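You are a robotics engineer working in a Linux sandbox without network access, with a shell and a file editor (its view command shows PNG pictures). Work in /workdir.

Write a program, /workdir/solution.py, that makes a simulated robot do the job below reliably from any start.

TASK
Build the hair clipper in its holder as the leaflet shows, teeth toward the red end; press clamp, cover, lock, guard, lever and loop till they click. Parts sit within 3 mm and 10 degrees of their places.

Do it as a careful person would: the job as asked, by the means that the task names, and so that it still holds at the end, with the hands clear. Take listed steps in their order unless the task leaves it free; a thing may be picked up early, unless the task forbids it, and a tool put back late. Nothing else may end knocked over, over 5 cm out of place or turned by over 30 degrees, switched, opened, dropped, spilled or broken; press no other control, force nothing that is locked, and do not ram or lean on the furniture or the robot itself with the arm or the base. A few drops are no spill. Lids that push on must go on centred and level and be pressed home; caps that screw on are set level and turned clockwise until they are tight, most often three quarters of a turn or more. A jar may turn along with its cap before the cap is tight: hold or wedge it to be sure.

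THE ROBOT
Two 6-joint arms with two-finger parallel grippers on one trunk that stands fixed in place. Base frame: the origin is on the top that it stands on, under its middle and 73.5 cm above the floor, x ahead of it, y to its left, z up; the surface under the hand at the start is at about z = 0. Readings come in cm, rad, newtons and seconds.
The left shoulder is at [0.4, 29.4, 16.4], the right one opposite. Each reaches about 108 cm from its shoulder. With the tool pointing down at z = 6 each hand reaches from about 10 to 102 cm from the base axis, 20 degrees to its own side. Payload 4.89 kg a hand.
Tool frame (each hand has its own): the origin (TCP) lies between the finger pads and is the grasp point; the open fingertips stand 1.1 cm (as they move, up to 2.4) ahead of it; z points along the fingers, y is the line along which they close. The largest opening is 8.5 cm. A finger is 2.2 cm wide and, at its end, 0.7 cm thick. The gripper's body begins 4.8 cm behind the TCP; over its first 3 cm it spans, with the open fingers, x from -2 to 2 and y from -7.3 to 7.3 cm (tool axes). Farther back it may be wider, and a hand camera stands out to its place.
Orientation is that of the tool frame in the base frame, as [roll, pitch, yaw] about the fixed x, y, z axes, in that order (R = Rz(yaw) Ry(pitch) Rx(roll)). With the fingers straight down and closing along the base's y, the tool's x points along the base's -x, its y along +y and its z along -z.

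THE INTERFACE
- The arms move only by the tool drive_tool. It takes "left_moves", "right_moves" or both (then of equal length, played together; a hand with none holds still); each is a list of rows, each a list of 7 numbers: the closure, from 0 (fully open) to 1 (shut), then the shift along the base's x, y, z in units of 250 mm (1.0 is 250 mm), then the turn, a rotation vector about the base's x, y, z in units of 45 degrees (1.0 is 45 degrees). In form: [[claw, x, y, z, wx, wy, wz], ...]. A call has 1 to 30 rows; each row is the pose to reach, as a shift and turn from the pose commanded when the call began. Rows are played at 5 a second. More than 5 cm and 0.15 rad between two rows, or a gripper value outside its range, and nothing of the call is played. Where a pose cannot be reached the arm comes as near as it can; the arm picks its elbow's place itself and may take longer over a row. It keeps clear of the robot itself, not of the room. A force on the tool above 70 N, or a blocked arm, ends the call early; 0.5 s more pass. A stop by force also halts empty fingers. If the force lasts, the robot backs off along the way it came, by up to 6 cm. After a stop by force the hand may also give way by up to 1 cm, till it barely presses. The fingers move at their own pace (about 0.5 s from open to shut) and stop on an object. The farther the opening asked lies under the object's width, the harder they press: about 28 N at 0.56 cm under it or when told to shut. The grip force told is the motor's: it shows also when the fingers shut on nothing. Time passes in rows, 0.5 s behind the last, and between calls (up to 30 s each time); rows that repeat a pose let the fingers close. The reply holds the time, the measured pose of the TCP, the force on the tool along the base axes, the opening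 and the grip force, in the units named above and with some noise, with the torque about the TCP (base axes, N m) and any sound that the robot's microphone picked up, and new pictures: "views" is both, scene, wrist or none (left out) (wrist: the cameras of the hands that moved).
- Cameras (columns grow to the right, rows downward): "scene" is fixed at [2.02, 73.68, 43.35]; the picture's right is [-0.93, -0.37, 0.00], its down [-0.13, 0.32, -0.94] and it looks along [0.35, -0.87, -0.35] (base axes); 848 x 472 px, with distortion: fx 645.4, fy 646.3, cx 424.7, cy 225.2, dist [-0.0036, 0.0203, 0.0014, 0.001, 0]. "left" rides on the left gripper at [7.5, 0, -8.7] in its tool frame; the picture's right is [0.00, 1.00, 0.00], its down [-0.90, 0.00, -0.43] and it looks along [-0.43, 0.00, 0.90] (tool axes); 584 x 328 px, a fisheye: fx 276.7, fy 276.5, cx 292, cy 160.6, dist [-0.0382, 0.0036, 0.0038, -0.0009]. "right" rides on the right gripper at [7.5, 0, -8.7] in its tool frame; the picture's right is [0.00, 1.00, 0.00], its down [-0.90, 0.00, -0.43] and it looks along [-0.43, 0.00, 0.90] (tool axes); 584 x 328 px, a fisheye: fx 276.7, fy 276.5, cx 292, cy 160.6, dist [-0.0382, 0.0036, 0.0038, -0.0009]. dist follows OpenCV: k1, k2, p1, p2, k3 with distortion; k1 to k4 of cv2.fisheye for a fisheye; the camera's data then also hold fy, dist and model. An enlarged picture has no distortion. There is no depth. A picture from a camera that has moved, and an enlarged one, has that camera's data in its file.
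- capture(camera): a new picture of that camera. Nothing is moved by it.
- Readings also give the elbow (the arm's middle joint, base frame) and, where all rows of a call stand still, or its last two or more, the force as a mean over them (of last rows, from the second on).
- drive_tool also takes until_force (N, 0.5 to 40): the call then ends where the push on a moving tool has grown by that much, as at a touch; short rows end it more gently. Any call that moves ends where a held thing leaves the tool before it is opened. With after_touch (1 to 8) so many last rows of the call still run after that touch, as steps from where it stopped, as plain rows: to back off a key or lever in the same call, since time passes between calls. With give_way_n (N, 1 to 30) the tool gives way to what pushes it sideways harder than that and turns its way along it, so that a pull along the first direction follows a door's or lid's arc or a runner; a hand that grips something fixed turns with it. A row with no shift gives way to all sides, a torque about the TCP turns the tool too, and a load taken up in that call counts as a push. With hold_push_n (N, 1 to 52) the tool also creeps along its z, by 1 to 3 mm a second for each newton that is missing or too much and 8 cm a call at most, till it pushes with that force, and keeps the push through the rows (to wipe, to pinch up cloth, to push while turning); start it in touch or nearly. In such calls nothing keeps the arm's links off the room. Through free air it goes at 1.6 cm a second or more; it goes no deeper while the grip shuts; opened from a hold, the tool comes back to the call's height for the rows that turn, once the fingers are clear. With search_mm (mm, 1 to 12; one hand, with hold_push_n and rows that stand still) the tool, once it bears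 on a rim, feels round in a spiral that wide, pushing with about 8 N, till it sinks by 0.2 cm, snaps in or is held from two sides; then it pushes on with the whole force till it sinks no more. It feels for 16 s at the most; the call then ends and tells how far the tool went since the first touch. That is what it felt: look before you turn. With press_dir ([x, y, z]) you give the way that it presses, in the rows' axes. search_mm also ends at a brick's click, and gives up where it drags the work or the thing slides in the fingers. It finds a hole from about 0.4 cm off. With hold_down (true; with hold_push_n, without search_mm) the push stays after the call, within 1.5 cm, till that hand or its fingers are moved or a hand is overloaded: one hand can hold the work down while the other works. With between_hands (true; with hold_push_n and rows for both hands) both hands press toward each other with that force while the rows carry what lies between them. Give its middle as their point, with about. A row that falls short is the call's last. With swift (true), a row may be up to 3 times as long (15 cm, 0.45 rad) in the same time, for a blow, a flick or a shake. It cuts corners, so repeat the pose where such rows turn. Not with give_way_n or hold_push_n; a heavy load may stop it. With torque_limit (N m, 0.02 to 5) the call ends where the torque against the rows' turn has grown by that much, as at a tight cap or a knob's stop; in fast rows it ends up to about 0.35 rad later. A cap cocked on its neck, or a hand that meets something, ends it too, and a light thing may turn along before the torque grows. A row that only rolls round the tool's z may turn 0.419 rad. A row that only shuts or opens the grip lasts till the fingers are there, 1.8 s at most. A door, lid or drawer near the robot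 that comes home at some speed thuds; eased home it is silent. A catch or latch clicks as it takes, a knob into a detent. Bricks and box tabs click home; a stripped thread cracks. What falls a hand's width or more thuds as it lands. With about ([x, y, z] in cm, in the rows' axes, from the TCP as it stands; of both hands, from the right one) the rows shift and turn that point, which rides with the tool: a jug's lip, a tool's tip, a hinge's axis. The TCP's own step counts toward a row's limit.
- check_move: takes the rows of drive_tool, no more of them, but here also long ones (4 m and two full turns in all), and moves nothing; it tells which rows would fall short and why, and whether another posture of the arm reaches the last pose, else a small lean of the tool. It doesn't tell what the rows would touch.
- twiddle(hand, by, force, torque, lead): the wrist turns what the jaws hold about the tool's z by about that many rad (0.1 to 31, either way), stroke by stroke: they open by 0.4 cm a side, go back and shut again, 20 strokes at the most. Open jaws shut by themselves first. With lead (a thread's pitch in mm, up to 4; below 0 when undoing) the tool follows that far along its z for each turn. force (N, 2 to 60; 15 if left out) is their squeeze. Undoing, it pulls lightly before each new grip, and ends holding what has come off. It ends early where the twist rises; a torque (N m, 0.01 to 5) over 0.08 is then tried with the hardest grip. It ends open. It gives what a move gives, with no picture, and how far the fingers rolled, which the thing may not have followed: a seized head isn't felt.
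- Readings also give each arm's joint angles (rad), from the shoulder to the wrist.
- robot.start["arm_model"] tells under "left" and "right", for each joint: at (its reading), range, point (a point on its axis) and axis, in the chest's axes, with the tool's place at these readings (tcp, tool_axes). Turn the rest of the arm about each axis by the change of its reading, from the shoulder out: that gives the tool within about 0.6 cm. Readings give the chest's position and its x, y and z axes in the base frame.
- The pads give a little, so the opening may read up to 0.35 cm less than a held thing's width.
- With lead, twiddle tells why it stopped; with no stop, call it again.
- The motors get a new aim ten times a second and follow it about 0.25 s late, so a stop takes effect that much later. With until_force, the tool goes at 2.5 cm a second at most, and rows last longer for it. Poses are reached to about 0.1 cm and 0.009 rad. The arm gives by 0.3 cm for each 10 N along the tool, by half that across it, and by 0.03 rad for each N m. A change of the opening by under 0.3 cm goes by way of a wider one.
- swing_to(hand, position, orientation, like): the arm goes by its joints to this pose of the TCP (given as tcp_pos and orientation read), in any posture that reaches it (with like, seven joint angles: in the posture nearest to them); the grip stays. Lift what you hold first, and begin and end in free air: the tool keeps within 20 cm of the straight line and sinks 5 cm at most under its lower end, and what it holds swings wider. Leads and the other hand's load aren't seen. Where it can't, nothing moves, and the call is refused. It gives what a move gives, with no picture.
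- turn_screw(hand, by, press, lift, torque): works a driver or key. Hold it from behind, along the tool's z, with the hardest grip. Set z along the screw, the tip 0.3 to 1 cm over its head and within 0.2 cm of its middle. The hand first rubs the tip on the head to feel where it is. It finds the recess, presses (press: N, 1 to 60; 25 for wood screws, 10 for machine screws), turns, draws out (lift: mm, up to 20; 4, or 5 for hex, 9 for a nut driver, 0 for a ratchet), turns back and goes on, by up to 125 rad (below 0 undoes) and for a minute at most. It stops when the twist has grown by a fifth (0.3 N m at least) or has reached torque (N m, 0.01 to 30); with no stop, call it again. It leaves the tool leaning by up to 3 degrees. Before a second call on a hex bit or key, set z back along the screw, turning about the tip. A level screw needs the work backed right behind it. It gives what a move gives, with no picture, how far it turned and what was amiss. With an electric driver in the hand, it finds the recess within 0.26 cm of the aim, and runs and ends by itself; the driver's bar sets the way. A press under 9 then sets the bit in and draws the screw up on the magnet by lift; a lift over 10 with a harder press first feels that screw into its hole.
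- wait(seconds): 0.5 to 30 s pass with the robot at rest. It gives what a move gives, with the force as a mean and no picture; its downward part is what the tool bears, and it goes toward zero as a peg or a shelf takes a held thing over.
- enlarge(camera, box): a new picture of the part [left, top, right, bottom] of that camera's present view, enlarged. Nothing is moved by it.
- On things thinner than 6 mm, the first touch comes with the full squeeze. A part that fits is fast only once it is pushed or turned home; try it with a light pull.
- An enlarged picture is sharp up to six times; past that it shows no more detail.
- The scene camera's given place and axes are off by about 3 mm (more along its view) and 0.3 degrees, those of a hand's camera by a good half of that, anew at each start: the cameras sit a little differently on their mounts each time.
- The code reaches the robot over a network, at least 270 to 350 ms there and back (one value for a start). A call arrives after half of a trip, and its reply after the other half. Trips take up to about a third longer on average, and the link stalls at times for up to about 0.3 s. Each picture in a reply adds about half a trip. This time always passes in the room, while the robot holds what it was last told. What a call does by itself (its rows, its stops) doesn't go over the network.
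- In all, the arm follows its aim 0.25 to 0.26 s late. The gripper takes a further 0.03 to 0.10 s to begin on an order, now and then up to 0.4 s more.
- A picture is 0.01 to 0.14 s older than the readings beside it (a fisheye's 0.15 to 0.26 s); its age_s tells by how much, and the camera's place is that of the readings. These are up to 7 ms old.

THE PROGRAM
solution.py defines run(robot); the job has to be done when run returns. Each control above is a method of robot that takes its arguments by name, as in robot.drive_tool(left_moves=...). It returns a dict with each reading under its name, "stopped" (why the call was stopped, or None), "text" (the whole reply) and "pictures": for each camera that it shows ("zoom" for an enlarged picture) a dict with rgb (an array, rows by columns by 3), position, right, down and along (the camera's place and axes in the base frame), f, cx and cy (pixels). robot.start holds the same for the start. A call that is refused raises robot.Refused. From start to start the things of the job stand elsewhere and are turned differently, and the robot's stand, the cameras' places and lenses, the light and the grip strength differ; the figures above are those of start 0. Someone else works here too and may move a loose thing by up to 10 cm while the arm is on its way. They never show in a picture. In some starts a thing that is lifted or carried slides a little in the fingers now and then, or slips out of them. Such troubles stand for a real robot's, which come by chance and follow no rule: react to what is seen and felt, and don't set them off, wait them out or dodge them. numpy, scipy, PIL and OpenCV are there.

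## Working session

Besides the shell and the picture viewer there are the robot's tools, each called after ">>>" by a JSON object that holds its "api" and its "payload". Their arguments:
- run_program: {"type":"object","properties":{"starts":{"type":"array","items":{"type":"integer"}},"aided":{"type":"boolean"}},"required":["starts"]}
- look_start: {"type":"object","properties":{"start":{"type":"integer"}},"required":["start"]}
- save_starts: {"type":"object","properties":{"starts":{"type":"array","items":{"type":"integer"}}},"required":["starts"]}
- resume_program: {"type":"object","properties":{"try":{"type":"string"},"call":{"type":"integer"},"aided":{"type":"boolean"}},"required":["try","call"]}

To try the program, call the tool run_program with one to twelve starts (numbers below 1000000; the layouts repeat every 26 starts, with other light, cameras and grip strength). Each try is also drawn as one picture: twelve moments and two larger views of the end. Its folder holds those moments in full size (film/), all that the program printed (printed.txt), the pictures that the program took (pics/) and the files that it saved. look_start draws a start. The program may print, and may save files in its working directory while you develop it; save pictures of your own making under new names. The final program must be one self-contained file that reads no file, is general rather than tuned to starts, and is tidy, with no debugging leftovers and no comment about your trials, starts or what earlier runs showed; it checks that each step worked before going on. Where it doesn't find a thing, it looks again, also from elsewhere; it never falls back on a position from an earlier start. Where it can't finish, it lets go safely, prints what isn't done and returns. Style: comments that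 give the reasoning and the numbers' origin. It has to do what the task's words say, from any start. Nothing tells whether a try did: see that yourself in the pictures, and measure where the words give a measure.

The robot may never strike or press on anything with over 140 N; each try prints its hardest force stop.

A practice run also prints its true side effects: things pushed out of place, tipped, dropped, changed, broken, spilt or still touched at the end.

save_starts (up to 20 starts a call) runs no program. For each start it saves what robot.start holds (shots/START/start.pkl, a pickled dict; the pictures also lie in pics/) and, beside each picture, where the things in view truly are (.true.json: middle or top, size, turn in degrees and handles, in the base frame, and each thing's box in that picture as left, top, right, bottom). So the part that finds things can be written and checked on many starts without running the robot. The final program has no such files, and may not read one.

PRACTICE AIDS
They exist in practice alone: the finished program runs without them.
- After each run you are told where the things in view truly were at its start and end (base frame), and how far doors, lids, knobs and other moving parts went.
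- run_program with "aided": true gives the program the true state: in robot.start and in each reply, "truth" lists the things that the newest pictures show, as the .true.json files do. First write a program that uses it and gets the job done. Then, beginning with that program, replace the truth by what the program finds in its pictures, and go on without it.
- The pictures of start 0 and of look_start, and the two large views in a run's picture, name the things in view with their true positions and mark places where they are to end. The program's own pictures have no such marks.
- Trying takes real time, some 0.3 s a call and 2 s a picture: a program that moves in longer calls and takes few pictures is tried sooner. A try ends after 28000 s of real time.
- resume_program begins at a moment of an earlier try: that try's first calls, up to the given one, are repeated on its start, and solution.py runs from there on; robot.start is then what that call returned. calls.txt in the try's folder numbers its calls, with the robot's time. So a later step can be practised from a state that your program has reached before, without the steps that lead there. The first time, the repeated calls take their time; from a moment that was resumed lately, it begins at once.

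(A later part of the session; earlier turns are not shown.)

```bash
cd /workdir && wc -l src/*.py && cat src/80_job.py
```

```text
   14 src/00_head.py
  196 src/10_geom.py
  179 src/20_models.py
   78 src/25_parts.py
  201 src/30_vision.py
  180 src/40_arm.py
   97 src/50_room.py
  164 src/55_find.py
   76 src/60_holds.py
  422 src/80_job.py
 1607 total
# ---------------------------------------------------------------- the job

SQUEEZE = 0.8           # the fingers are asked this far under the part's width, for their full force
GIVE = 0.03             # cm by which the arm gives for each newton
HOME = 0.13             # a part that is felt to stop higher than this over its seat is not on it
FOUND = 0.42            # the least share of a part's edges that counts as seeing it
LEAFLET_CORNERS = np.array([(x, y, z) for x in (-LEAFLET_HALF_WIDTH, LEAFLET_HALF_WIDTH) for y, z in LEAFLET_SECTION])


class Failed(Exception):
    """A step did not work."""


def camera_over(point, yaw, distance):
    """The upright hand's pose that has the point in the middle of its camera's picture."""
    camera = pose(yaw=yaw) @ CAMERA
    return pose(*(point - camera[:3, 2] * distance - camera[:3, 3]), yaw)


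class Job:
    def __init__(self, robot):
        self.robot = robot
        self.arms = [Arm(robot, "left"), Arm(robot, "right")]
        self.room = Room(self.arms)
        self.parts = leaflet_steps()
        self.holder = holder_shape()
        self.holder_at = None
        self.shell_in_holder = SHELL_IN_HOLDER
        self.built = []
        self.lying = {}     # where the parts on the table were last seen
        self.lost_at = {}   # where a part that is missing was last known to be
        self.rest = {}      # where thin parts have lain, and so where their rest stands
        self.holds = []     # the ways to take the part whose turn it is
        self.hold = None    # that of them by which it is in the hand

    def seat_of(self, part):
        return self.holder_at @ self.shell_in_holder @ part.seat

    def travel(self, goal, **options):
        load = None if self.hold is None else apply(self.hold.held, self.hold.part.box)
        self.arm.go(*self.room.route(self.arm, goal, load), step=4.0 if load is None else 3.0, **options)

    def use(self, arm):
        """One arm works while the other rests."""
        if arm is not self.arm:
            self.travel(self.room.rest_pose(self.arm))
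            self.arm = arm

    # ------------------------------------------------------------ looking round

    def survey(self):
        """Each arm in turn looks over its half of the table and learns how its camera sits."""
        for arm in self.arms:
            arm.go(pose(z=max(0, 34 - arm.pose[2, 3])) @ arm.pose)      # well over the leaflets, 26.5 cm high
        wide, found = [], []
        for arm in self.arms[::-1]:
            self.use(arm)
            for x, y in ((30, 25), (26, 8), (34, 15)):
                self.travel(pose(x, y * arm.side, 50))
                wide.append(arm.look())
                self.room.leaflets = find_leaflets(wide)
                if self.holder_at is None:
                    self.holder_at = find_holder(wide[-1], self.holder)
                if self.room.leaflets and self.holder_at is not None:
                    break
            else:
                raise Failed("the holder or the leaflet is not to be seen")
            self.room.right = find_right_edge(wide[0], self.arms[1].base)
            self.room.front = apply(self.room.leaflets[0], LEAFLET_CORNERS)[:, 0].max()
            found += self.sweep(self.parts)
            self.calibrate()
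        share_out(found, self.lying)

    def sweep(self, parts):
        """Sightings on this arm's half of the table: from outside and from inside, to see round the arm's base."""
        side, found = self.arm.side, []
        for hand, y in ((pose(25, 8 * side, 50, 90 * side), 14), (pose(34, 42.2 * side + 3.7, 50, -90 * side), 34)):
            self.travel(hand)
            for x in (15, 48):
                found += self.sight(np.array([x, y * side, 0.0]), 22, parts)
        return found

    def sight(self, point, radius, parts):
        view = self.arm.look_at(point, radius)
        balls = np.vstack([arm.balls(arm.pose, arm.opening)[6:] for arm in self.arms] + [PEDESTAL])
        solids = [(LEAFLET_CORNERS, T) for T in self.room.leaflets] + [(self.holder.hull, self.holder_at)]
        return sightings(view, free_table(view, self.room, balls, solids), parts)

    def search(self, part):
        """Looks round where the part was last known to be, and then over the whole table."""
        self.arm.opening = OPEN
        if part in self.lost_at:
            x, y = self.lost_at.pop(part)
            over = [pose(x, y, 34, yaw) @ pose(-back) for back in (6, 14) for yaw in (0, 45, -45, 90, -90, 135, -135)]
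            with suppress(Stopped):     # to look, any pose near there will do
                self.travel(max(over, key=lambda T: self.room.ease(self.arm, T)))
            share_out([s for s in self.sight(np.array([x, y, 0]), 15, [part]) if s[0] > 0.4], self.lying)
        if part not in self.lying:
            found = []
            for arm in sorted(self.arms, key=lambda arm: arm is not self.arm):
                self.use(arm)
                found += self.sweep(self.parts[len(self.built):])
            self.lying = {}
            share_out(found, self.lying)
        if part not in self.lying:
            raise Failed("it is nowhere to be seen")

    def calibrate(self):
        """Finds how the camera sits on its mount, and the holder's exact place, from four sides of the holder."""
        arm, views = self.arm, []
        arm.opening = OPEN
        sides = [(camera_over(apply(self.holder_at, [x, 0, 2]), yaw_of(self.holder_at) + turn, distance), x, distance)
                 for x, turn, distance in ((0, 90, 26), (6, 0, 18), (-6, 180, 18), (0, -90, 26))]
        for T, x, distance in sorted(sides, key=lambda side: arm.wrist(side[0]) * arm.side):
            point = apply(self.holder_at, [x, 0, 2])
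            options = [camera_over(point, yaw_of(T) + turn, distance + more) for more in (0, 8) for turn in (0, 25, -25)]
            self.travel(max(options, key=lambda T: self.room.ease(arm, T)))
            view = arm.look_at(point, distance / 2)
            views.append((view, view.camera, place_of(view, self.holder, self.holder_at, 1.5, (-2, 0, 2))[0]))
        # The mount is off by about 0.15 cm and 3 mrad; the holder stands level on the table.
        spread, u = np.array([0.2, 0.2, 0.3, 0.005, 0.005, 0.005, 0.5, 0.5, 0.03, 0, 0, 0.02]), np.zeros(12)
        start = views[0][2]

        def misfit(u):
            misses = []
            for (view, camera, _), (points, pixels, normals, _) in zip(views, seen):
                view.camera = camera @ twist(u[:6])
                miss = view.project(apply(start @ twist(u[6:]), points)) - pixels
                misses.append((miss * normals).sum(1) / view.scale(start[:3, 3]))
            return np.concatenate(misses)
        for first, reach, tolerance in ((True, 0.1, 0.2), (False, 0.1, 0.04), (False, 0.08, 0.03)):
            seen = []
            for view, camera, alone in views:
                view.camera = camera @ twist(u[:6])
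                seen.append(matches(view, self.holder, alone if first else start @ twist(u[6:]), reach))
            u = settle(misfit, np.concatenate([s[3] for s in seen]), u, spread, tolerance)
        arm.mount, self.holder_at = arm.mount @ twist(u[:6]), start @ twist(u[6:])

    # ------------------------------------------------------------ picking up

    def boxes_around(self, part):
        boxes = [(T, other.low, other.high) for other, T in self.lying.items() if other is not part]
        boxes += [(T, other.low - [0, 0, REST_HEIGHT], other.high * [1, 1, 0]) for other, T in self.rest.items()
                  if not (other is part and part in self.lying and on_the_rest(part, self.lying[part]))]
        boxes.append((self.holder_at, (-11.5, -4.5, 0), (11.5, 4.5, 1.2)))
        return boxes + [(self.holder_at, (-11.5, -3.5, 0), (10.5, 3, BUILT_HEIGHT))]

    def choose(self, part):
        hold = best_hold(self.holds, self.lying[part], self.room, self.boxes_around(part), self.seat_of(part), self.arm)
        if hold is None:
            raise Failed("no hand can get at it")
        return hold

    def pick(self, part):
        """One try at taking the part from the table. A hold that has failed counts as worse from then on."""
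        if part not in self.lying:
            self.search(part)
        hold = self.choose(part)
        self.use(hold.arm)
        with suppress(Stopped):
            self.arm.opening = min(OPEN, hold.width + 3)
            self.travel(hold.hand(self.lying[part]) @ pose(z=LOOK_HEIGHT))
            if not self.recognise(part):
                return
            hold = self.choose(part)
            if hold.arm is not self.arm or self.grasp(part, hold):
                return
        for other in self.holds:
            other.cost += 12 * (other.key == hold.key)

    def recognise(self, part):
        """Looks at where the part was last seen, and notes where it lies now."""
        middle = apply(self.lying.pop(part), part.shape.middle)
        self.lost_at[part] = middle[:2]
        T, quality = recognised(self.arm.look_at(middle, part.shape.reach + 2), part, middle)
        if quality > FOUND:
            self.lying[part] = T
        return quality > FOUND

    def close_view(self, part, T):
        return self.arm.look_at(apply(T, part.shape.middle), min(7, part.shape.reach + 1))

    def grasp(self, part, hold):
        """Down to just over the part, a last look, further down and close; tells whether the part is held."""
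        arm, shape, T = self.arm, part.shape, self.lying[part]
        hand = hold.hand(T)
        above = pose(z=apply(T, shape.hull)[:, 2].max() + 0.3 - fingertips(hand, hold.width)[:, 2].min())
        arm.opening = hold.width + SPARE_OPENING
        self.travel(above @ hand @ pose(z=1.2), until_force=8)
        if not arm.can_reach(hand):
            return False
        T, quality = fit(self.close_view(part, T), shape, T, [0.2, 0.2, 0, 0, 0, 0.05], about=shape.pivot(T))
        if quality < FOUND:
            return False
        hand = hold.hand(T)
        arm.go(above @ hand)
        arm.trim(above @ hand, 0.07)
        if not self.close_on(hold, hand):
            return False
        if on_the_rest(part, self.lying.pop(part)):
            self.rest[part] = T
        # The pads have centred and squared it; it still lies at its level.
        moved = arm.pose @ inv(hand)
        T = pose(*apply(moved, T[:3, 3])[:2], T[2, 3], yaw_of(moved)) @ pose(*-T[:3, 3]) @ T @ hold.turn
        view = self.close_view(part, T)
        T, _ = fit(view, shape, T, [0.1, 0.1, 0, 0, 0, 0.02], about=shape.pivot(T))
        hold.held, hold.imprint = inv(arm.pose) @ T, imprint(view, shape, T)
        return True

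    def close_on(self, hold, hand):
        """Feels its way down to the hand pose and closes the fingers; tells whether they have the part."""
        arm, opening = self.arm, self.arm.opening
        arm.advance(hand[:3, 3] - arm.pose[:3, 3], 5, 0.4)
        if np.linalg.norm(hand[:3, 3] - arm.pose[:3, 3]) < 0.4:
            arm.trim(hand, 0.06, 4)
            arm.fingers(hold.width - SQUEEZE)
            if self.holding(hold):
                self.hold = hold
                return True
            arm.fingers(opening)
        return False

    def holding(self, hold):
        return abs(self.arm.width - hold.width) < 0.35

    def let_go(self, spare):
        self.arm.fingers(self.hold.width + spare)
        self.hold = None

    def in_fingers(self, view):
        """Notes where the part is in the hand now; tells whether it is still fit to be built in."""
        hold, hand = self.hold, self.arm.pose
        about = hand @ pose(*apply(hold.held, hold.part.shape.middle))
        # It has stayed, slid down or along, or turned about the closing line. One picture can't tell a mix of these
        # from none, and as highlights wander, each has to fit better by a margin.
        guesses = [(pose(), [0.03, 0.03, 0, 0, 0, 0.005], 0)]
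        guesses += [(pose(z=-z), [0.015, 0.03, 0.15, 0, 0, 0.005], 0.12) for z in (0.25, 0.5, 0.75, 1)]
        guesses += [(pose(x), [0.15, 0.03, 0, 0, 0, 0.005], 0.15) for x in (-0.3, 0.3)]
        guesses += [(pitch(turn), [0.05, 0.03, 0.05, 0, 0.1, 0.005], 0.22) for turn in (-24, -12, 12, 24)]
        held, best = hold.held, 0.35
        for move, spread, margin in guesses:
            T, quality = fit(view, hold.imprint, about @ move @ inv(about) @ hand @ held, spread, about=about @ move)
            if quality - margin > best:
                hold.held, best = inv(hand) @ T, quality - margin
        return best > 0.35 and abs(hold.held[0, 2]) < 0.1

    def move_aside(self):
        """Sets the held part down, as upright as the hand can lean, on a free spot from which its own grip can take it."""
        arm, hold, part = self.arm, self.hold, self.hold.part
        boxes, seat = self.boxes_around(part), self.seat_of(part)
        self.holds = holds_of(part, self.arms)
        direct = [other for other in self.holds if not other.cost]
        hand = pitch(np.clip(np.degrees(np.arctan2(-hold.held[0, 2], hold.held[2, 2])), *LEANS))
        hand = part.shape.stance(hand @ hold.held) @ inv(hold.held)
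        hand = pose(z=max(0, -fingertips(hand, hold.width)[:, 2].min())) @ hand
        standing = part.shape.stance(pose(yaw=yaw_of(hand @ hold.held)))
        x0, y0, _ = apply(arm.pose @ hold.held, part.shape.middle)
        places = [(np.hypot(x - x0, y - y0) + abs(turn) / 30, pose(x, y, 0, yaw_of(arm.pose) + turn))
                  for x in range(14, 46, 3) for y in range(-30, 31, 3) for turn in range(-135, 181, 45)]
        for _, spot in sorted(places, key=lambda place: place[0]):
            balls = np.c_[apply(spot @ standing, part.box), np.full(len(part.box), 3.0)]
            if all(gap_to_box(balls, *box) > 0 for box in boxes) and hold.trouble(spot @ hand, self.room, boxes) < 3 and \
                    any(other.trouble_at(spot @ standing, self.room, boxes, seat) == 0 for other in direct):
                break
        else:
            raise Failed("there is no free spot to take it anew")
        self.travel(pose(z=2) @ spot @ hand)
        arm.advance([0, 0, -2.3], 3)
        part.fallen |= not upright(arm.pose @ hold.held) or arm.pose[2, 3] > hand[2, 3] + 0.5
        self.let_go(SPARE_OPENING)
        self.lying[part] = spot @ standing

    # ------------------------------------------------------------ building in

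    def site(self, view, hiders=()):
        """Where this picture has the holder and the shell. Taken from the same picture as the part in the hand,
        what is left of the camera's error drops out between them."""
        shell = self.parts[0]
        hiders = list(hiders) + [(part.shape, self.seat_of(part)) for part in self.built[1:]]
        in_holder = [(shell.shape, self.seat_of(shell))] if self.built else []
        H, _ = fit(view, self.holder, self.holder_at, [0.05, 0.05, 0, 0, 0, 0.003], hiders + in_holder)
        S = H @ self.shell_in_holder
        if self.built:
            S, _ = fit(view, shell.shape, S, [0.05, 0.05, 0, 0, 0, 0.005], hiders)
        return H, S

    def site_view(self, part, point):
        return self.arm.look_at(point, 6.5 if part.shape.reach > 5 else 4.5)

    def seat_seen(self, view, part):
        hiders = [(part.shape, self.arm.pose @ self.hold.held)]
        _, S = self.site(view, hiders)
        if part.name == "guard":
            # It clips onto the steel plate, which has some play on its pins.
            plate, lock = self.built[-2:]
            hiders.append((lock.shape, S @ lock.seat))
            S = fit(view, plate.shape, S @ plate.seat, [0.05, 0.1, 0, 0, 0, 0.02], hiders)[0] @ inv(plate.seat)
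        return S @ part.seat

    def lower(self, part, goal):
        """Brings the hand down to the goal; tells whether the part is home."""
        arm, above, earlier = self.arm, pose(z=part.entry + 0.3) @ goal, len(self.arm.heard)

        def gap():
            return arm.pose[2, 3] - goal[2, 3] - part.drop

        def clicked():
            return "snap" in arm.heard[earlier:]

        for _ in range(2):
            arm.go(above)
            arm.trim(above)
            if part.pivots:
                arm.advance([0, 0, -0.75], 2, 0.06)
                if gap() > part.entry - 0.3:
                    return False
                break
            arm.advance([0, 0, -part.entry - 0.6], 5 if part.clicks else 3)
            if gap() < HOME or clicked():
                break
        else:
            arm.feel_round()
        if not part.clicks:
            return gap() < HOME
        # At some 24 N the parts begin to slide in the fingers, and the guard levers the lock off.
        for force in (9, 14):
            if not clicked() and gap() > -0.4:
                arm.advance([0, 0, -gap() - 0.2 - GIVE * force], force, 0.1)
        return clicked()

    def insert(self, part):
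        """One try at putting the held part on its seat and letting go; tells whether it is there."""
        arm, hold, hover = self.arm, self.hold, pose(z=5 if part.pivots else part.entry + 1.5)
        self.travel(hover @ self.seat_of(part) @ inv(hold.held))
        if not self.holding(hold):
            raise Slipped(f"the {part.name} is no longer in the hand")
        view = self.site_view(part, apply(arm.pose @ hold.held, part.shape.middle) - [0, 0, hover[2, 3] / 2.5])
        hold.direct = self.in_fingers(view)
        if not (hold.direct and self.lower(part, self.seat_seen(view, part) @ inv(hold.held))):
            return False
        hand = arm.pose
        self.let_go(0.6)
        arm.go(pose(z=2) @ arm.aim)
        arm.opening = OPEN
        arm.go(pose(z=2.5) @ arm.aim)
        if self.seated(part):
            return True
        # It lies askew where it was let go: it is taken out, and taken anew from the table.
        arm.opening, hold.direct = hold.width + 0.6, False
        arm.go(pose(z=2) @ hand)
        if not self.close_on(hold, hand):
            raise Slipped(f"the {part.name} is not where it was let go")
        return False

    def seated(self, part):
        """Whether the part is on its seat: its click tells that, or else that no other pose fits the picture better."""
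        shape, view = part.shape, self.site_view(part, apply(self.seat_of(part), part.shape.middle))
        self.built.append(part)
        H, S = self.site(view)
        if not part.clicks:
            T, quality = fit(view, shape, S @ part.seat, [0.15, 0.15, 0, 0.02, 0.02, 0.05])
            for roll, tilt in ((0, 0), (0.2, 0), (-0.2, 0), (0, 0.2), (0, -0.2)):
                about = shape.pivot(T) @ twist([0, 0, 0.3 if roll or tilt else part.entry, roll, tilt, 0])
                U, better = fit(view, shape, about @ inv(shape.pivot(T)) @ T, [0.2, 0.2, 0.05, 0.05, 0.05, 0.05],
                                about=about)
                if quality < 0.3 or better > quality + 0.1 and apart(shape, U, T) > 0.3:
                    self.built.pop()
                    return False
        self.shell_in_holder = inv(H) @ S
        return True

    def press_again(self):
        """After the sound of a catch that opens: presses the catches of the head home again, with shut fingertips."""
        arm = self.arm
        for _ in range(3):
            if "pop" not in self.arms[0].heard + self.arms[1].heard:
                return
            self.arms[0].heard = self.arms[1].heard = ""
            for part in [part for part in self.built if part.name in ("cover", "lock", "guard")]:
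                top = apply(self.seat_of(part), [min(0, part.grip[0][0, 3]), 0, part.high[2]])
                arm.opening = 0
                self.travel(pose(*top, yaw_of(arm.aim)) @ pose(z=tip_depth(0) + 1))
                arm.advance([0, 0, -1.6], 9, 0.1)
        raise Failed("a catch keeps opening")

    def build_in(self, part):
        self.holds = holds_of(part, self.arms)
        for _ in range(30):
            try:
                if self.hold is None:
                    self.pick(part)
                elif not self.hold.direct or self.hold.misses == 3:
                    self.move_aside()
                else:
                    self.hold.misses += 1
                    if self.insert(part):
                        return
            except Slipped:
                self.hold, part.fallen = None, True
                self.lost_at[part] = self.arm.pose[:2, 3]
            except Stopped:
                pass    # the next round goes on from where the hand has got to
        raise Failed("it would not go in")

    def run(self):
        troubles = (Failed, Stopped, self.robot.Refused)
        try:
            self.survey()
            for part in self.parts[len(self.built):]:
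                self.build_in(part)
                self.press_again()
        except troubles as trouble:
            print(f"Stopped: {trouble}. Not built in:", ", ".join(part.name for part in self.parts[len(self.built):]))
        with suppress(*troubles):
            if self.hold is not None:
                self.move_aside()
            self.travel(self.room.rest_pose(self.arm))


def run(robot):
    Job(robot).run()
```

```bash
cd /workdir && cat src/00_head.py src/10_geom.py src/25_parts.py src/40_arm.py
```

```text
"""Builds the hair clipper in its holder, in the order of the leaflet.

Lengths are cm, angles degrees unless a name says otherwise. Each thing has a frame of its
own with z up from its foot and x toward the teeth of the finished clipper. The hand's frame
is the tool's turned upright: y along the closing line, z up, the camera on its -x side.
"""
from contextlib import suppress

import cv2
import numpy as np
from scipy.spatial import ConvexHull
from scipy.spatial.transform import Rotation


# ---------------------------------------------------------------- poses

def pose(x=0.0, y=0.0, z=0.0, yaw=0.0):
    """4x4 pose of an upright thing; cm and degrees."""
    T = np.eye(4)
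    c, s = np.cos(np.radians(yaw)), np.sin(np.radians(yaw))
    T[:2, :2] = [[c, -s], [s, c]]
    T[:3, 3] = x, y, z
    return T


def pitch(angle):
    """A turn about y."""
    return twist([0, 0, 0, 0, np.radians(angle), 0])


def twist(v):
    """4x4 pose from a shift (cm) and a rotation vector (rad)."""
    T = np.eye(4)
    T[:3, :3] = Rotation.from_rotvec(v[3:]).as_matrix()
    T[:3, 3] = v[:3]
    return T


def untwist(T):
    return np.r_[T[:3, 3], Rotation.from_matrix(T[:3, :3]).as_rotvec()]


def inv(T):
    return np.linalg.inv(T)


def apply(T, points):
    return np.asarray(points, float) @ T[:3, :3].T + T[:3, 3]


def yaw_of(T):
    return np.degrees(np.arctan2(T[1, 0] - T[0, 1], T[0, 0] + T[1, 1]))


def upright(T):
    return T[2, 2] > 0.99


def wrap(angle, period=360.0):
    return (angle + period / 2) % period - period / 2


def unit(v):
    return v / (np.linalg.norm(v, axis=-1, keepdims=True) + 1e-12)


# ---------------------------------------------------------------- shapes

CREASE, OUTLINE, MARK = 0, 1, 2


class Shape:
    """A thing as the cameras see it: edges to look for, and convex solids that hide them.

    An edge lies between two faces and may be rounded. A CREASE shows whenever one of
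    its faces does, an OUTLINE only where the surface turns away, a MARK lies in a face.
    """

    def __init__(self, spacing):
        self.spacing = spacing
        self.edges = []
        self.solids = []
        self.corners = []

    def edge(self, a, b, n1, n2, radius=0.0, kind=CREASE):
        self.edges.append(np.r_[a, b, n1, n2, radius, kind, self.spacing])

    def prism(self, outline, z0, z1, radius=0.0, smooth=False, creases=True, frame=None,
              edges="top side foot", solid=True):
        """The counter-clockwise outline drawn out from z0 to z1, its edges rounded by radius."""
        M = np.eye(3) if frame is None else np.array(frame, float).T
        P = np.array(outline, float)
        along = unit(np.roll(P, -1, 0) - P)
        out = np.c_[along[:, 1], -along[:, 0]]
        before = np.roll(out, 1, 0)
        core = P - radius * (out + before) / (1 + (out * before).sum(1))[:, None]
        up, kind = M[:, 2], CREASE if creases else OUTLINE
        for i in range(len(P)):
            a, b, n = core[i], core[(i + 1) % len(P)], M @ np.r_[out[i], 0]
            if "top" in edges:
                self.edge(M @ np.r_[a, z1 - radius], M @ np.r_[b, z1 - radius], n, up, radius, kind)
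            if "foot" in edges:
                self.edge(M @ np.r_[a, z0 + radius], M @ np.r_[b, z0 + radius], n, -up, radius, kind)
            if "side" in edges:
                self.edge(M @ np.r_[a, z0 + radius], M @ np.r_[a, z1 - radius], n, M @ np.r_[before[i], 0],
                          radius, OUTLINE if smooth else kind)
        if solid:
            normals = np.vstack([np.c_[out, np.zeros(len(P))], [0, 0, 1], [0, 0, -1]])
            self.solids.append((normals @ M.T, np.r_[(out * P).sum(1), z1, -z0] - 0.45 * radius - 0.01))
            self.corners.append(np.vstack([np.c_[P, np.full(len(P), z)] for z in (z0, z1)]) @ M.T)

    def box(self, x0, x1, y0, y1, z0, z1, radius=0.0, **options):
        (x0, x1), (y0, y1) = sorted((x0, x1)), sorted((y0, y1))
        self.prism([(x0, y0), (x1, y0), (x1, y1), (x0, y1)], z0, z1, radius, **options)

    def rod(self, x, y, r, z0, z1, radius=0.0, **options):
        self.prism(circle(x, y, r), z0, z1, radius, smooth=True, **options)

    def loft(self, rings):
        """A smooth skin over counter-clockwise rings, from the bottom up; only its outline shows."""
        R = np.array(rings, float)
        faces = unit(np.cross(np.roll(R, -1, 1)[:-1] - R[1:], np.roll(R, -1, 1)[1:] - R[:-1]))
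        faces = np.concatenate([np.tile([0, 0, -1.0], (1, R.shape[1], 1)), faces,
                                np.tile([0, 0, 1.0], (1, R.shape[1], 1))])
        for k, i in np.ndindex(R.shape[:2]):
            self.edge(R[k, i], R[k, (i + 1) % R.shape[1]], faces[k, i], faces[k + 1, i], kind=OUTLINE)
            if k:
                self.edge(R[k - 1, i], R[k, i], faces[k, i - 1], faces[k, i], kind=OUTLINE)
        self.corners.append(R.reshape(-1, 3))

    def mark(self, points, normal=(0, 0, 1), closed=True):
        P = np.array(points, float)
        for i in range(len(P) - (not closed)):
            self.edge(P[i], P[(i + 1) % len(P)], normal, normal, 0.0, MARK)

    def hole(self, x, y, r, z, normal=(0, 0, 1)):
        self.mark(np.c_[circle(x, y, r), np.full(20, z)], normal)

    def finish(self):
        """Spreads points along the edges."""
        E = np.array(self.edges)
        count = np.maximum(1, np.round(np.linalg.norm(E[:, 3:6] - E[:, :3], axis=1) / E[:, 14])).astype(int)
        E, share = np.repeat(E, count, axis=0), np.concatenate([(np.arange(n) + 0.5) / n for n in count])
        self.points = E[:, :3] + (E[:, 3:6] - E[:, :3]) * share[:, None]
        self.tangents = unit(E[:, 3:6] - E[:, :3])
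        self.n1, self.n2, self.radius, self.kind = E[:, 6:9], E[:, 9:12], E[:, 12], E[:, 13]
        self.hull = np.vstack(self.corners)
        self.middle = (self.hull.min(0) + self.hull.max(0)) / 2
        self.reach = np.linalg.norm(self.hull - self.middle, axis=1).max()
        cells = (np.array(list(np.ndindex(11, 11, 5))) - [5, 5, 2]) / [11, 11, 5]
        grid = self.middle + np.ptp(self.hull, axis=0) * cells
        self.inner = grid[np.any([(grid @ normals.T < offsets).all(1) for normals, offsets in self.solids], axis=0)]
        return self

    def pivot(self, T):
        """A level frame at the middle of the shape at T."""
        return pose(*apply(T, self.middle), yaw_of(T))

    def stance(self, T):
        """T shifted to stand on the table with its middle over the origin."""
        return pose(*-apply(T, self.middle)[:2], -apply(T, self.hull)[:, 2].min()) @ T

    def tumbled(self):
        """Its stances on a side, on an end and upside down: on faces of its hull that have its weight over them."""
        centre, faces = self.inner.mean(0), ConvexHull(self.hull).equations
        heights = -faces @ np.r_[centre, 1]
        feet = centre + heights[:, None] * faces[:, :3]
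        stable = (np.c_[feet, np.ones(len(feet))] @ faces.T < 1e-3).all(1)
        for down in [(0, 0, 1), (0, 1, 0), (0, -1, 0), (1, 0, 0), (-1, 0, 0)]:
            k = np.argmax(stable * (faces[:, :3] @ down))
            # Nothing comes to rest with its weight three times as high as it need be.
            if faces[k, :3] @ down > 0.8 and (down[2] or heights[k] < 3 * heights.min()):
                axis = unit(np.cross(faces[k, :3], [1e-6, 0, -1]))
                yield self.stance(twist(np.r_[0, 0, 0, axis * np.arccos(np.clip(-faces[k, 2], -1, 1))]))

    def hides(self, points, eye):
        """Which points (own frame) have one of the solids between them and the eye."""
        ray = eye - points
        start = points + 0.03 * unit(ray)
        hidden = np.zeros(len(points), bool)
        for normals, offsets in self.solids:
            room, speed = offsets - start @ normals.T, ray @ normals.T
            t = room / np.where(np.abs(speed) < 1e-9, 1e-9, speed)
            enter = np.where(speed <= -1e-9, t, 0).max(1)
            leave = np.where(speed > -1e-9, t, 1).min(1)
            hidden |= np.maximum(enter, 0) < leave
        return hidden

    def facing(self, eye):
        """The points as an eye (own frame) sees them on the rounded edges, and which of them face it."""
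        view = unit(eye - self.points)
        front1, front2 = (self.n1 * view).sum(1) > 0.02, (self.n2 * view).sum(1) > 0.02
        between = unit(self.n1 + self.n2)
        grazing = unit(np.cross(self.tangents, view))
        grazing *= np.sign((grazing * between).sum(1))[:, None]
        outline = front1 != front2
        points = self.points + self.radius[:, None] * np.where(outline[:, None], grazing, between)
        return points, outline | (front1 & front2 & (self.kind != OUTLINE))


def circle(x, y, r, n=20):
    a = np.arange(n) * 2 * np.pi / n
    r = r / np.cos(np.pi / n)
    return np.c_[x + r * np.cos(a), y + r * np.sin(a)]


ALONG_X = [(0, 0, 1), (0, -1, 0), (1, 0, 0)]    # outline in (z, -y), drawn out along x
ALONG_Y = [(1, 0, 0), (0, 0, 1), (0, -1, 0)]    # outline in (x, z), drawn out along -y


SHELL_IN_HOLDER = pose(-1.23, 0, 3.0)
REST_HEIGHT = 1.4       # the thin parts lie on a ribbed rest


class Part:
    """A part and how it is handled.

    seat: its place in the shell. grip: where the fingertips end on it, and
    what they span there. cross: the same for a second grip, to move it out of a tight spot.
    entry: how far over its seat it first meets anything. drop: how far over its seat it is let go, where the
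    fingertips would meet the rim first. fold: in how many turns it looks the same. on_tab: its pin stands on a
    tab beside the shell, where a few newtons tip the clipper.
    """

    def __init__(self, name, shape, seat, grip, cross, entry, drop=0.0, fold=1, clicks=False, on_rest=False,
                 on_tab=False):
        self.name, self.shape, self.seat, self.grip, self.cross = name, shape, seat, grip, cross
        self.entry, self.drop, self.fold, self.clicks, self.on_rest = entry, drop, fold, clicks, on_rest
        self.on_tab = on_tab
        self.low, self.high = shape.hull.min(0), shape.hull.max(0)
        self.box = self.low + (self.high - self.low) * np.array(list(np.ndindex(5, 2, 2))) / [4, 1, 1]
        self.fallen = False     # once it has, it may lie any way up

    def stances(self):
        standing = self.shape.stance(pose())
        stances = [standing, pose(z=REST_HEIGHT) @ standing] if self.on_rest else [standing]
        return stances + list(self.shape.tumbled()) if self.fallen else stances


def leaflet_steps():
    """The parts in the leaflet's order."""
    return [
        # Between the holder's side stops and clear of the lever's tab.
        Part("shell", shell_shape(), pose(), (pose(1.2, 0, 0.55), 4.5), (pose(-2, 0, 0.3), 4.5), 0.9),
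        # The fingers stand ahead of the board's posts and over the ribs.
        Part("slider", slider_shape(), pose(0.65, 0, 0.38), (pose(0.75, 0, 0.62), 1.2), (pose(0, 0, 0.2), 1.2), 0.35,
             fold=4),
        # Held by its two tall components: it is too thin to be pinched off a table.
        Part("board", board_shape(), pose(0.65, 0, 1.47), (pose(0.7, 0.06, 0.3), 2.28), (pose(0.875, -0.4, 0.3, 90), 0.73),
             0.75, on_rest=True),
        Part("motor", motor_shape(), pose(3.75, 0, 0.38), (pose(0, 0, 1.0), 2.38), (pose(0.2, 0, 0.3, 90), 3.18), 0.7,
             drop=0.23),
        Part("battery", battery_shape(), pose(-3.65, 0, 0.38), (pose(0.3, 0, 1.05), 2.6), (pose(0, 0, 0.3, 90), 4.8),
             0.9, drop=0.2),
        Part("clamp", clamp_shape(), pose(3.75, 0, 1.0), (pose(0, 0, 0.85), 3.15), (pose(0, 0, 0.5, 90), 1.2), 1.2,
             fold=2, clicks=True),
        Part("cover", cover_shape(), pose(0, 0, 1.6), (pose(-0.5, 0, 0.3), 4.55), (pose(-2, 0, 0.2), 4.55), 1.0,
             clicks=True),
        Part("block", pinned_shape(-0.9, 1.6, 1.7, 0.9), pose(7.05, 0, 1.6), (pose(0.35, 0, 0.2), 3.4),
             (pose(0.35, 0, 0.15, 90), 2.5), 1.9),
        Part("gold plate", pinned_shape(-0.8, 2.3, 2.0, 0.24, 0.5), pose(7.05, 0, 2.5), (pose(0.6, 0, -0.2), 4.0),
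             (pose(1.0, 0, -0.12, 90), 3.6), 1.0, on_rest=True),
        Part("steel plate", pinned_shape(-1.0, 2.7, 2.3, 0.3, 0.5), pose(7.05, 0, 2.75), (pose(0.7, 0, -0.2), 4.6),
             (pose(1.1, 0, -0.12, 90), 4.2), 0.75, on_rest=True),
        Part("lock", lock_shape(), pose(7.05, 0, 3.05), (pose(0.25, 0, 0.25), 3.4), (pose(0, 0, 0.15, 90), 1.4), 0.45,
             fold=2, clicks=True),
        Part("guard", guard_shape(), pose(9.74, 0, 2.43), (pose(-0.6, 0, 0.15), 5.28), (pose(0, 0, 0.2, 90), 3.5), 0.65,
             clicks=True),
        # Held by its ends and at the fingers' very edge, so that they pass the ribs on the cover's side.
        Part("lever", lever_shape(), pose(4.45, -3.05, 1.21), (pose(-1.4, -0.75, 0.2, 90), 4.0),
             (pose(-1.6, -0.1, 0.15), 0.6), 0.75, clicks=True, on_tab=True),
        # Held by the large ring: beside the small one the fingers would meet the shell.
        Part("loop", loop_shape(), pose(-8.0, 0, 1.21), (pose(-1.435, 0, 0.15), 1.98), (pose(-0.92, 0, 0.15, 90), 3.0),
             0.75, clicks=True, on_tab=True),
    ]


def hand_shape(width):
    """The fingers and their links, as far as they hide things from the hand's camera."""
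    s, tip = Shape(1.0), -tip_depth(width)
    for side in (1, -1):
        s.box(-1.2, 1.2, side * (width / 2 - 0.02), side * (width / 2 + 0.85), tip - 0.05, tip + 4)
        s.box(-0.9, 0.9, side * width / 2, side * (width / 2 + 1.5), tip + 1.2, tip + 4, edges="")
        s.box(-2.0, 2.0, side * (width / 2 - 0.1), side * (width / 2 + 3.6), tip + 3.6, 8, edges="")
    s.box(-2.0, 2.0, -7, 7, 4.6, 8, edges="")
    return s.finish()


# ---------------------------------------------------------------- one arm

UPRIGHT = np.diag([-1.0, 1, -1, 1])     # between the tool's frame and the hand's
CAMERA_LEAN = np.radians(25.42)
CAMERA = np.array([[0, np.cos(CAMERA_LEAN), np.sin(CAMERA_LEAN), -7.5], [1, 0, 0, 0],
                   [0, np.sin(CAMERA_LEAN), -np.cos(CAMERA_LEAN), 8.73], [0, 0, 0, 1]])     # as built, hand's frame
OPEN = 8.5
WRIST_OFFSET = 13.4     # the tool stands this far beside the plane of the arm (arm_model)
HAND_BALLS = 14
WRIST_RANGE = 172.0     # the last joint's range is 175 degrees


def tip_depth(width):
    """How far the fingertips lie under the TCP: each rides on a 5.75 cm link, 1.1 cm deep when open."""
    return np.sqrt(5.749 ** 2 - (width / 2 - 0.55) ** 2) - 3.3


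class Stopped(Exception):
    """A move through what should have been free air did not get to its end."""


class Slipped(Stopped):
    """What the hand held has left it."""


class Arm:
    """Moves one hand and takes its camera's pictures."""

    def __init__(self, robot, name):
        self.robot, self.name = robot, name
        self.side = 1 if name == "left" else -1
        self.base = np.array(robot.start["arm_model"][name]["point"][0][:2], float)
        self.heard = ""
        self.read(robot.start)
        self.aim = self.pose.copy()
        self.opening = OPEN
        self.lens = robot.start["pictures"][name]
        self.mount = np.eye(4)      # how the camera really sits, from where it should

    def read(self, reply):
        self.reply = reply
        self.heard += " ".join(line for line in reply["text"].splitlines() if line.startswith("heard"))
        tool = np.eye(4)
        tool[:3, :3] = Rotation.from_euler("xyz", reply[self.name + "_orientation"]).as_matrix()
        tool[:3, 3] = reply[self.name + "_tcp_pos"]
        self.pose = tool @ UPRIGHT
        self.width = reply[self.name + "_width"]
        self.force = np.array(reply.get(self.name + "_mean force", reply[self.name + "_wrist_force"]), float)
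        self.joints = np.array(reply[self.name + "_joint angles"], float)

    def heading(self, T):
        """The way that the arm's plane points when the hand is at T."""
        dx, dy = T[:2, 3] - self.base
        return np.degrees(np.arctan2(dy, dx) + self.side * np.arcsin(min(1, WRIST_OFFSET / np.hypot(dx, dy))))

    def wrist(self, T):
        return wrap(yaw_of(T) - self.heading(T))

    def balls(self, T, opening):
        """Hand and arm at T as balls (x, y, z, radius), the hand's first; None where the arm can't reach."""
        hand = [(0, 0, z, 4.3) for z in (9, 13, 17, 21, 25)] + [(-8.2, 0, 9.5, 3.3)]
        for side in (1, -1):
            hand += [(0, side * (opening / 2 + 0.3), z, 1.2) for z in (-1.2, 0.5)]
            hand += [(0, side * (opening / 2 + 1.5), 2.8, 2.0), (0, side * (4.2 + 0.12 * opening), 6.2, 2.3)]
        hand = np.array(hand, float)
        hand[:, :3] = apply(T, hand[:, :3])
        # Link lengths are those of arm_model: 24.2 and 10 to the wrist, forearm 39.2, upper arm 42.5.
        head = apply(T, [0, 0, 24.2])
        plane = pose(*self.base, 16.4, self.heading(pose(*head)))
        along = plane[:3, :3].T @ T[:3, 2]
        link = 10 * unit(np.array([along[2], 0, -along[0]]))     # square to the hand, in the arm's plane
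        x, _, z = apply(inv(plane), head) - link
        span = np.hypot(x, z)
        if not 15 < span < 80.5:
            return None
        rise = np.arctan2(z, x) + np.arccos((span ** 2 + 42.5 ** 2 - 39.2 ** 2) / (2 * span * 42.5))
        ex, ez, y = 42.5 * np.cos(rise), 42.5 * np.sin(rise), -self.side * WRIST_OFFSET
        joints = np.array([(x + link[0], y, z + link[2], 4.5), (x, y, z, 5), (x, 0, z, 4.5), (ex, 0, ez, 5.5),
                           (ex, y, ez, 6.5), (0, y, 0, 6.5), (0, 0, 0, 7), (0, 0, -14, 7)])
        links = np.vstack([np.linspace(a, b, 2 + int(np.linalg.norm(b - a) / 5)) for a, b in zip(joints, joints[1:])])
        links[:, :3] = apply(plane, links[:, :3])
        return np.vstack([hand, links])

    def line(self, A, B, step=4.0):
        """Poses from A to B, eased at both ends; the wrist turns the way that its stops allow."""
        leans = [untwist(pose(yaw=-yaw_of(T)) @ T)[3:] for T in (A, B)]

        def at(f):
            T = pose(*(A[:3, 3] + f * (B[:3, 3] - A[:3, 3])))
            yaw = self.heading(T) + self.wrist(A) + f * (self.wrist(B) - self.wrist(A))
            return T @ pose(yaw=yaw) @ twist(np.r_[0, 0, 0, leans[0] + f * (leans[1] - leans[0])])

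        def steps(a, b):
            """A row may turn by 0.15 rad, and near the arm's base the heading changes fast."""
            if np.linalg.norm(untwist(inv(at(a)) @ at(b))[3:]) < 0.145:
                return [at(b)]
            return steps(a, (a + b) / 2) + steps((a + b) / 2, b)
        turn = np.r_[leans[1] - leans[0], np.radians(self.heading(B) + self.wrist(B) - self.heading(A) - self.wrist(A))]
        pace = np.ones(1 + int(max(np.linalg.norm((B - A)[:3, 3]) / step, np.linalg.norm(turn) / 0.12)))
        if len(pace) > 1:
            pace = np.r_[0.4, pace, 0.4]
        marks = np.r_[0, np.cumsum(pace) / pace.sum()]
        return [T for a, b in zip(marks, marks[1:]) for T in steps(a, b)]

    def rows(self, poses):
        return [[float(x) for x in (1 - self.opening / OPEN, *(T[:3, 3] - self.aim[:3, 3]) / 25,
                                    *untwist(T @ inv(self.aim))[3:] / (np.pi / 4))] for T in poses]

    def play(self, poses, **options):
        """Drives through the poses; gives why that was stopped, or None."""
        for first in range(0, len(poses), 30):
            part = poses[first:first + 30]
            try:
                self.read(self.robot.drive_tool(**{self.name + "_moves": self.rows(part)}, **options))
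            except self.robot.Refused as refusal:
                raise Stopped(f"the {self.name} arm refused a move: {refusal}") from refusal
            self.aim, why = part[-1], self.reply["stopped"]
            if why:
                self.aim = self.pose.copy()
                if "left the tool" in why:
                    raise Slipped(f"a part slipped out of the {self.name} hand")
                return why
        return None

    def go(self, *goals, step=4.0, **options):
        """Through free air by way of these poses."""
        poses = [self.aim]
        for goal in goals:
            poses += self.line(poses[-1], goal, step)
        why = self.play(poses[1:] + poses[-1:], **options)
        if why or np.linalg.norm(self.pose[:3, 3] - goals[-1][:3, 3]) > 1.0:
            self.aim = self.pose.copy()
            raise Stopped(f"the {self.name} hand did not get where it should: {why}")

    def trim(self, goal, tolerance=0.04, tries=8):
        """The joints stick and land up to 0.1 cm off, but the readings are exact: correct until they agree."""
        for _ in range(tries):
            shift, turn = goal[:3, 3] - self.pose[:3, 3], untwist(goal @ inv(self.pose))[3:]
            close = np.linalg.norm(shift[:2]) < tolerance and abs(shift[2]) < 0.08 and np.abs(turn).max() < 0.012
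            if close or np.linalg.norm(self.force) > 4:     # where something is in the way, it would only push
                return
            at = pose(*self.aim[:3, 3])
            self.play([at @ twist(0.8 * np.r_[shift, turn]) @ inv(at) @ self.aim])

    def fingers(self, opening):
        self.opening = float(np.clip(opening, 0, OPEN))
        with suppress(Slipped):     # the width tells whether they have closed on something
            self.play([self.aim] * 2)

    def can_reach(self, goal):
        rows = self.rows(self.line(self.aim, goal))
        return "fall short" not in self.robot.check_move(**{self.name + "_moves": rows})["text"]

    def advance(self, way, force, step=0.15):
        """Moves by way (base axes) until the push has grown by force. The stop comes 0.25 s late, which with
        rows of 0.15 cm is 0.19 cm or 6 N."""
        start, way, count = self.aim, np.array(way, float), int(np.ceil(np.linalg.norm(way) / step))
        if self.play([pose(*way * k / count) @ start for k in range(1, count + 1)], until_force=force):
            # After a touch the robot's aim stays on the line.
            self.aim = pose(*unit(way) * (unit(way) @ (self.pose - start)[:3, 3])) @ start

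    def feel_round(self):
        """Lets a thing that bears on a rim find its way in."""
        self.play([self.aim] * 3, hold_push_n=8, search_mm=2)
        self.aim = self.pose.copy()

    def view_of(self, picture):
        """The camera's pose is taken from the tool's readings, so that what is seen and what is reached agree."""
        return View(picture, self.pose @ CAMERA @ self.mount, [(hand_shape(self.width), self.pose)])

    def look(self):
        return self.view_of(self.robot.capture(camera=self.name)["pictures"][self.name])

    def look_at(self, point, radius):
        """An enlarged picture of what lies within radius of the point."""
        whole = View(self.lens, self.pose @ CAMERA @ self.mount)
        half = np.clip(radius * whole.scale(point), 45, whole.size[1] / 2)
        middle = np.clip(whole.project(point), half, whole.size - half)
        box = [int(x) for x in np.r_[middle - half, middle + half]]
        return self.view_of(self.robot.enlarge(camera=self.name, box=box)["pictures"]["zoom"])
```

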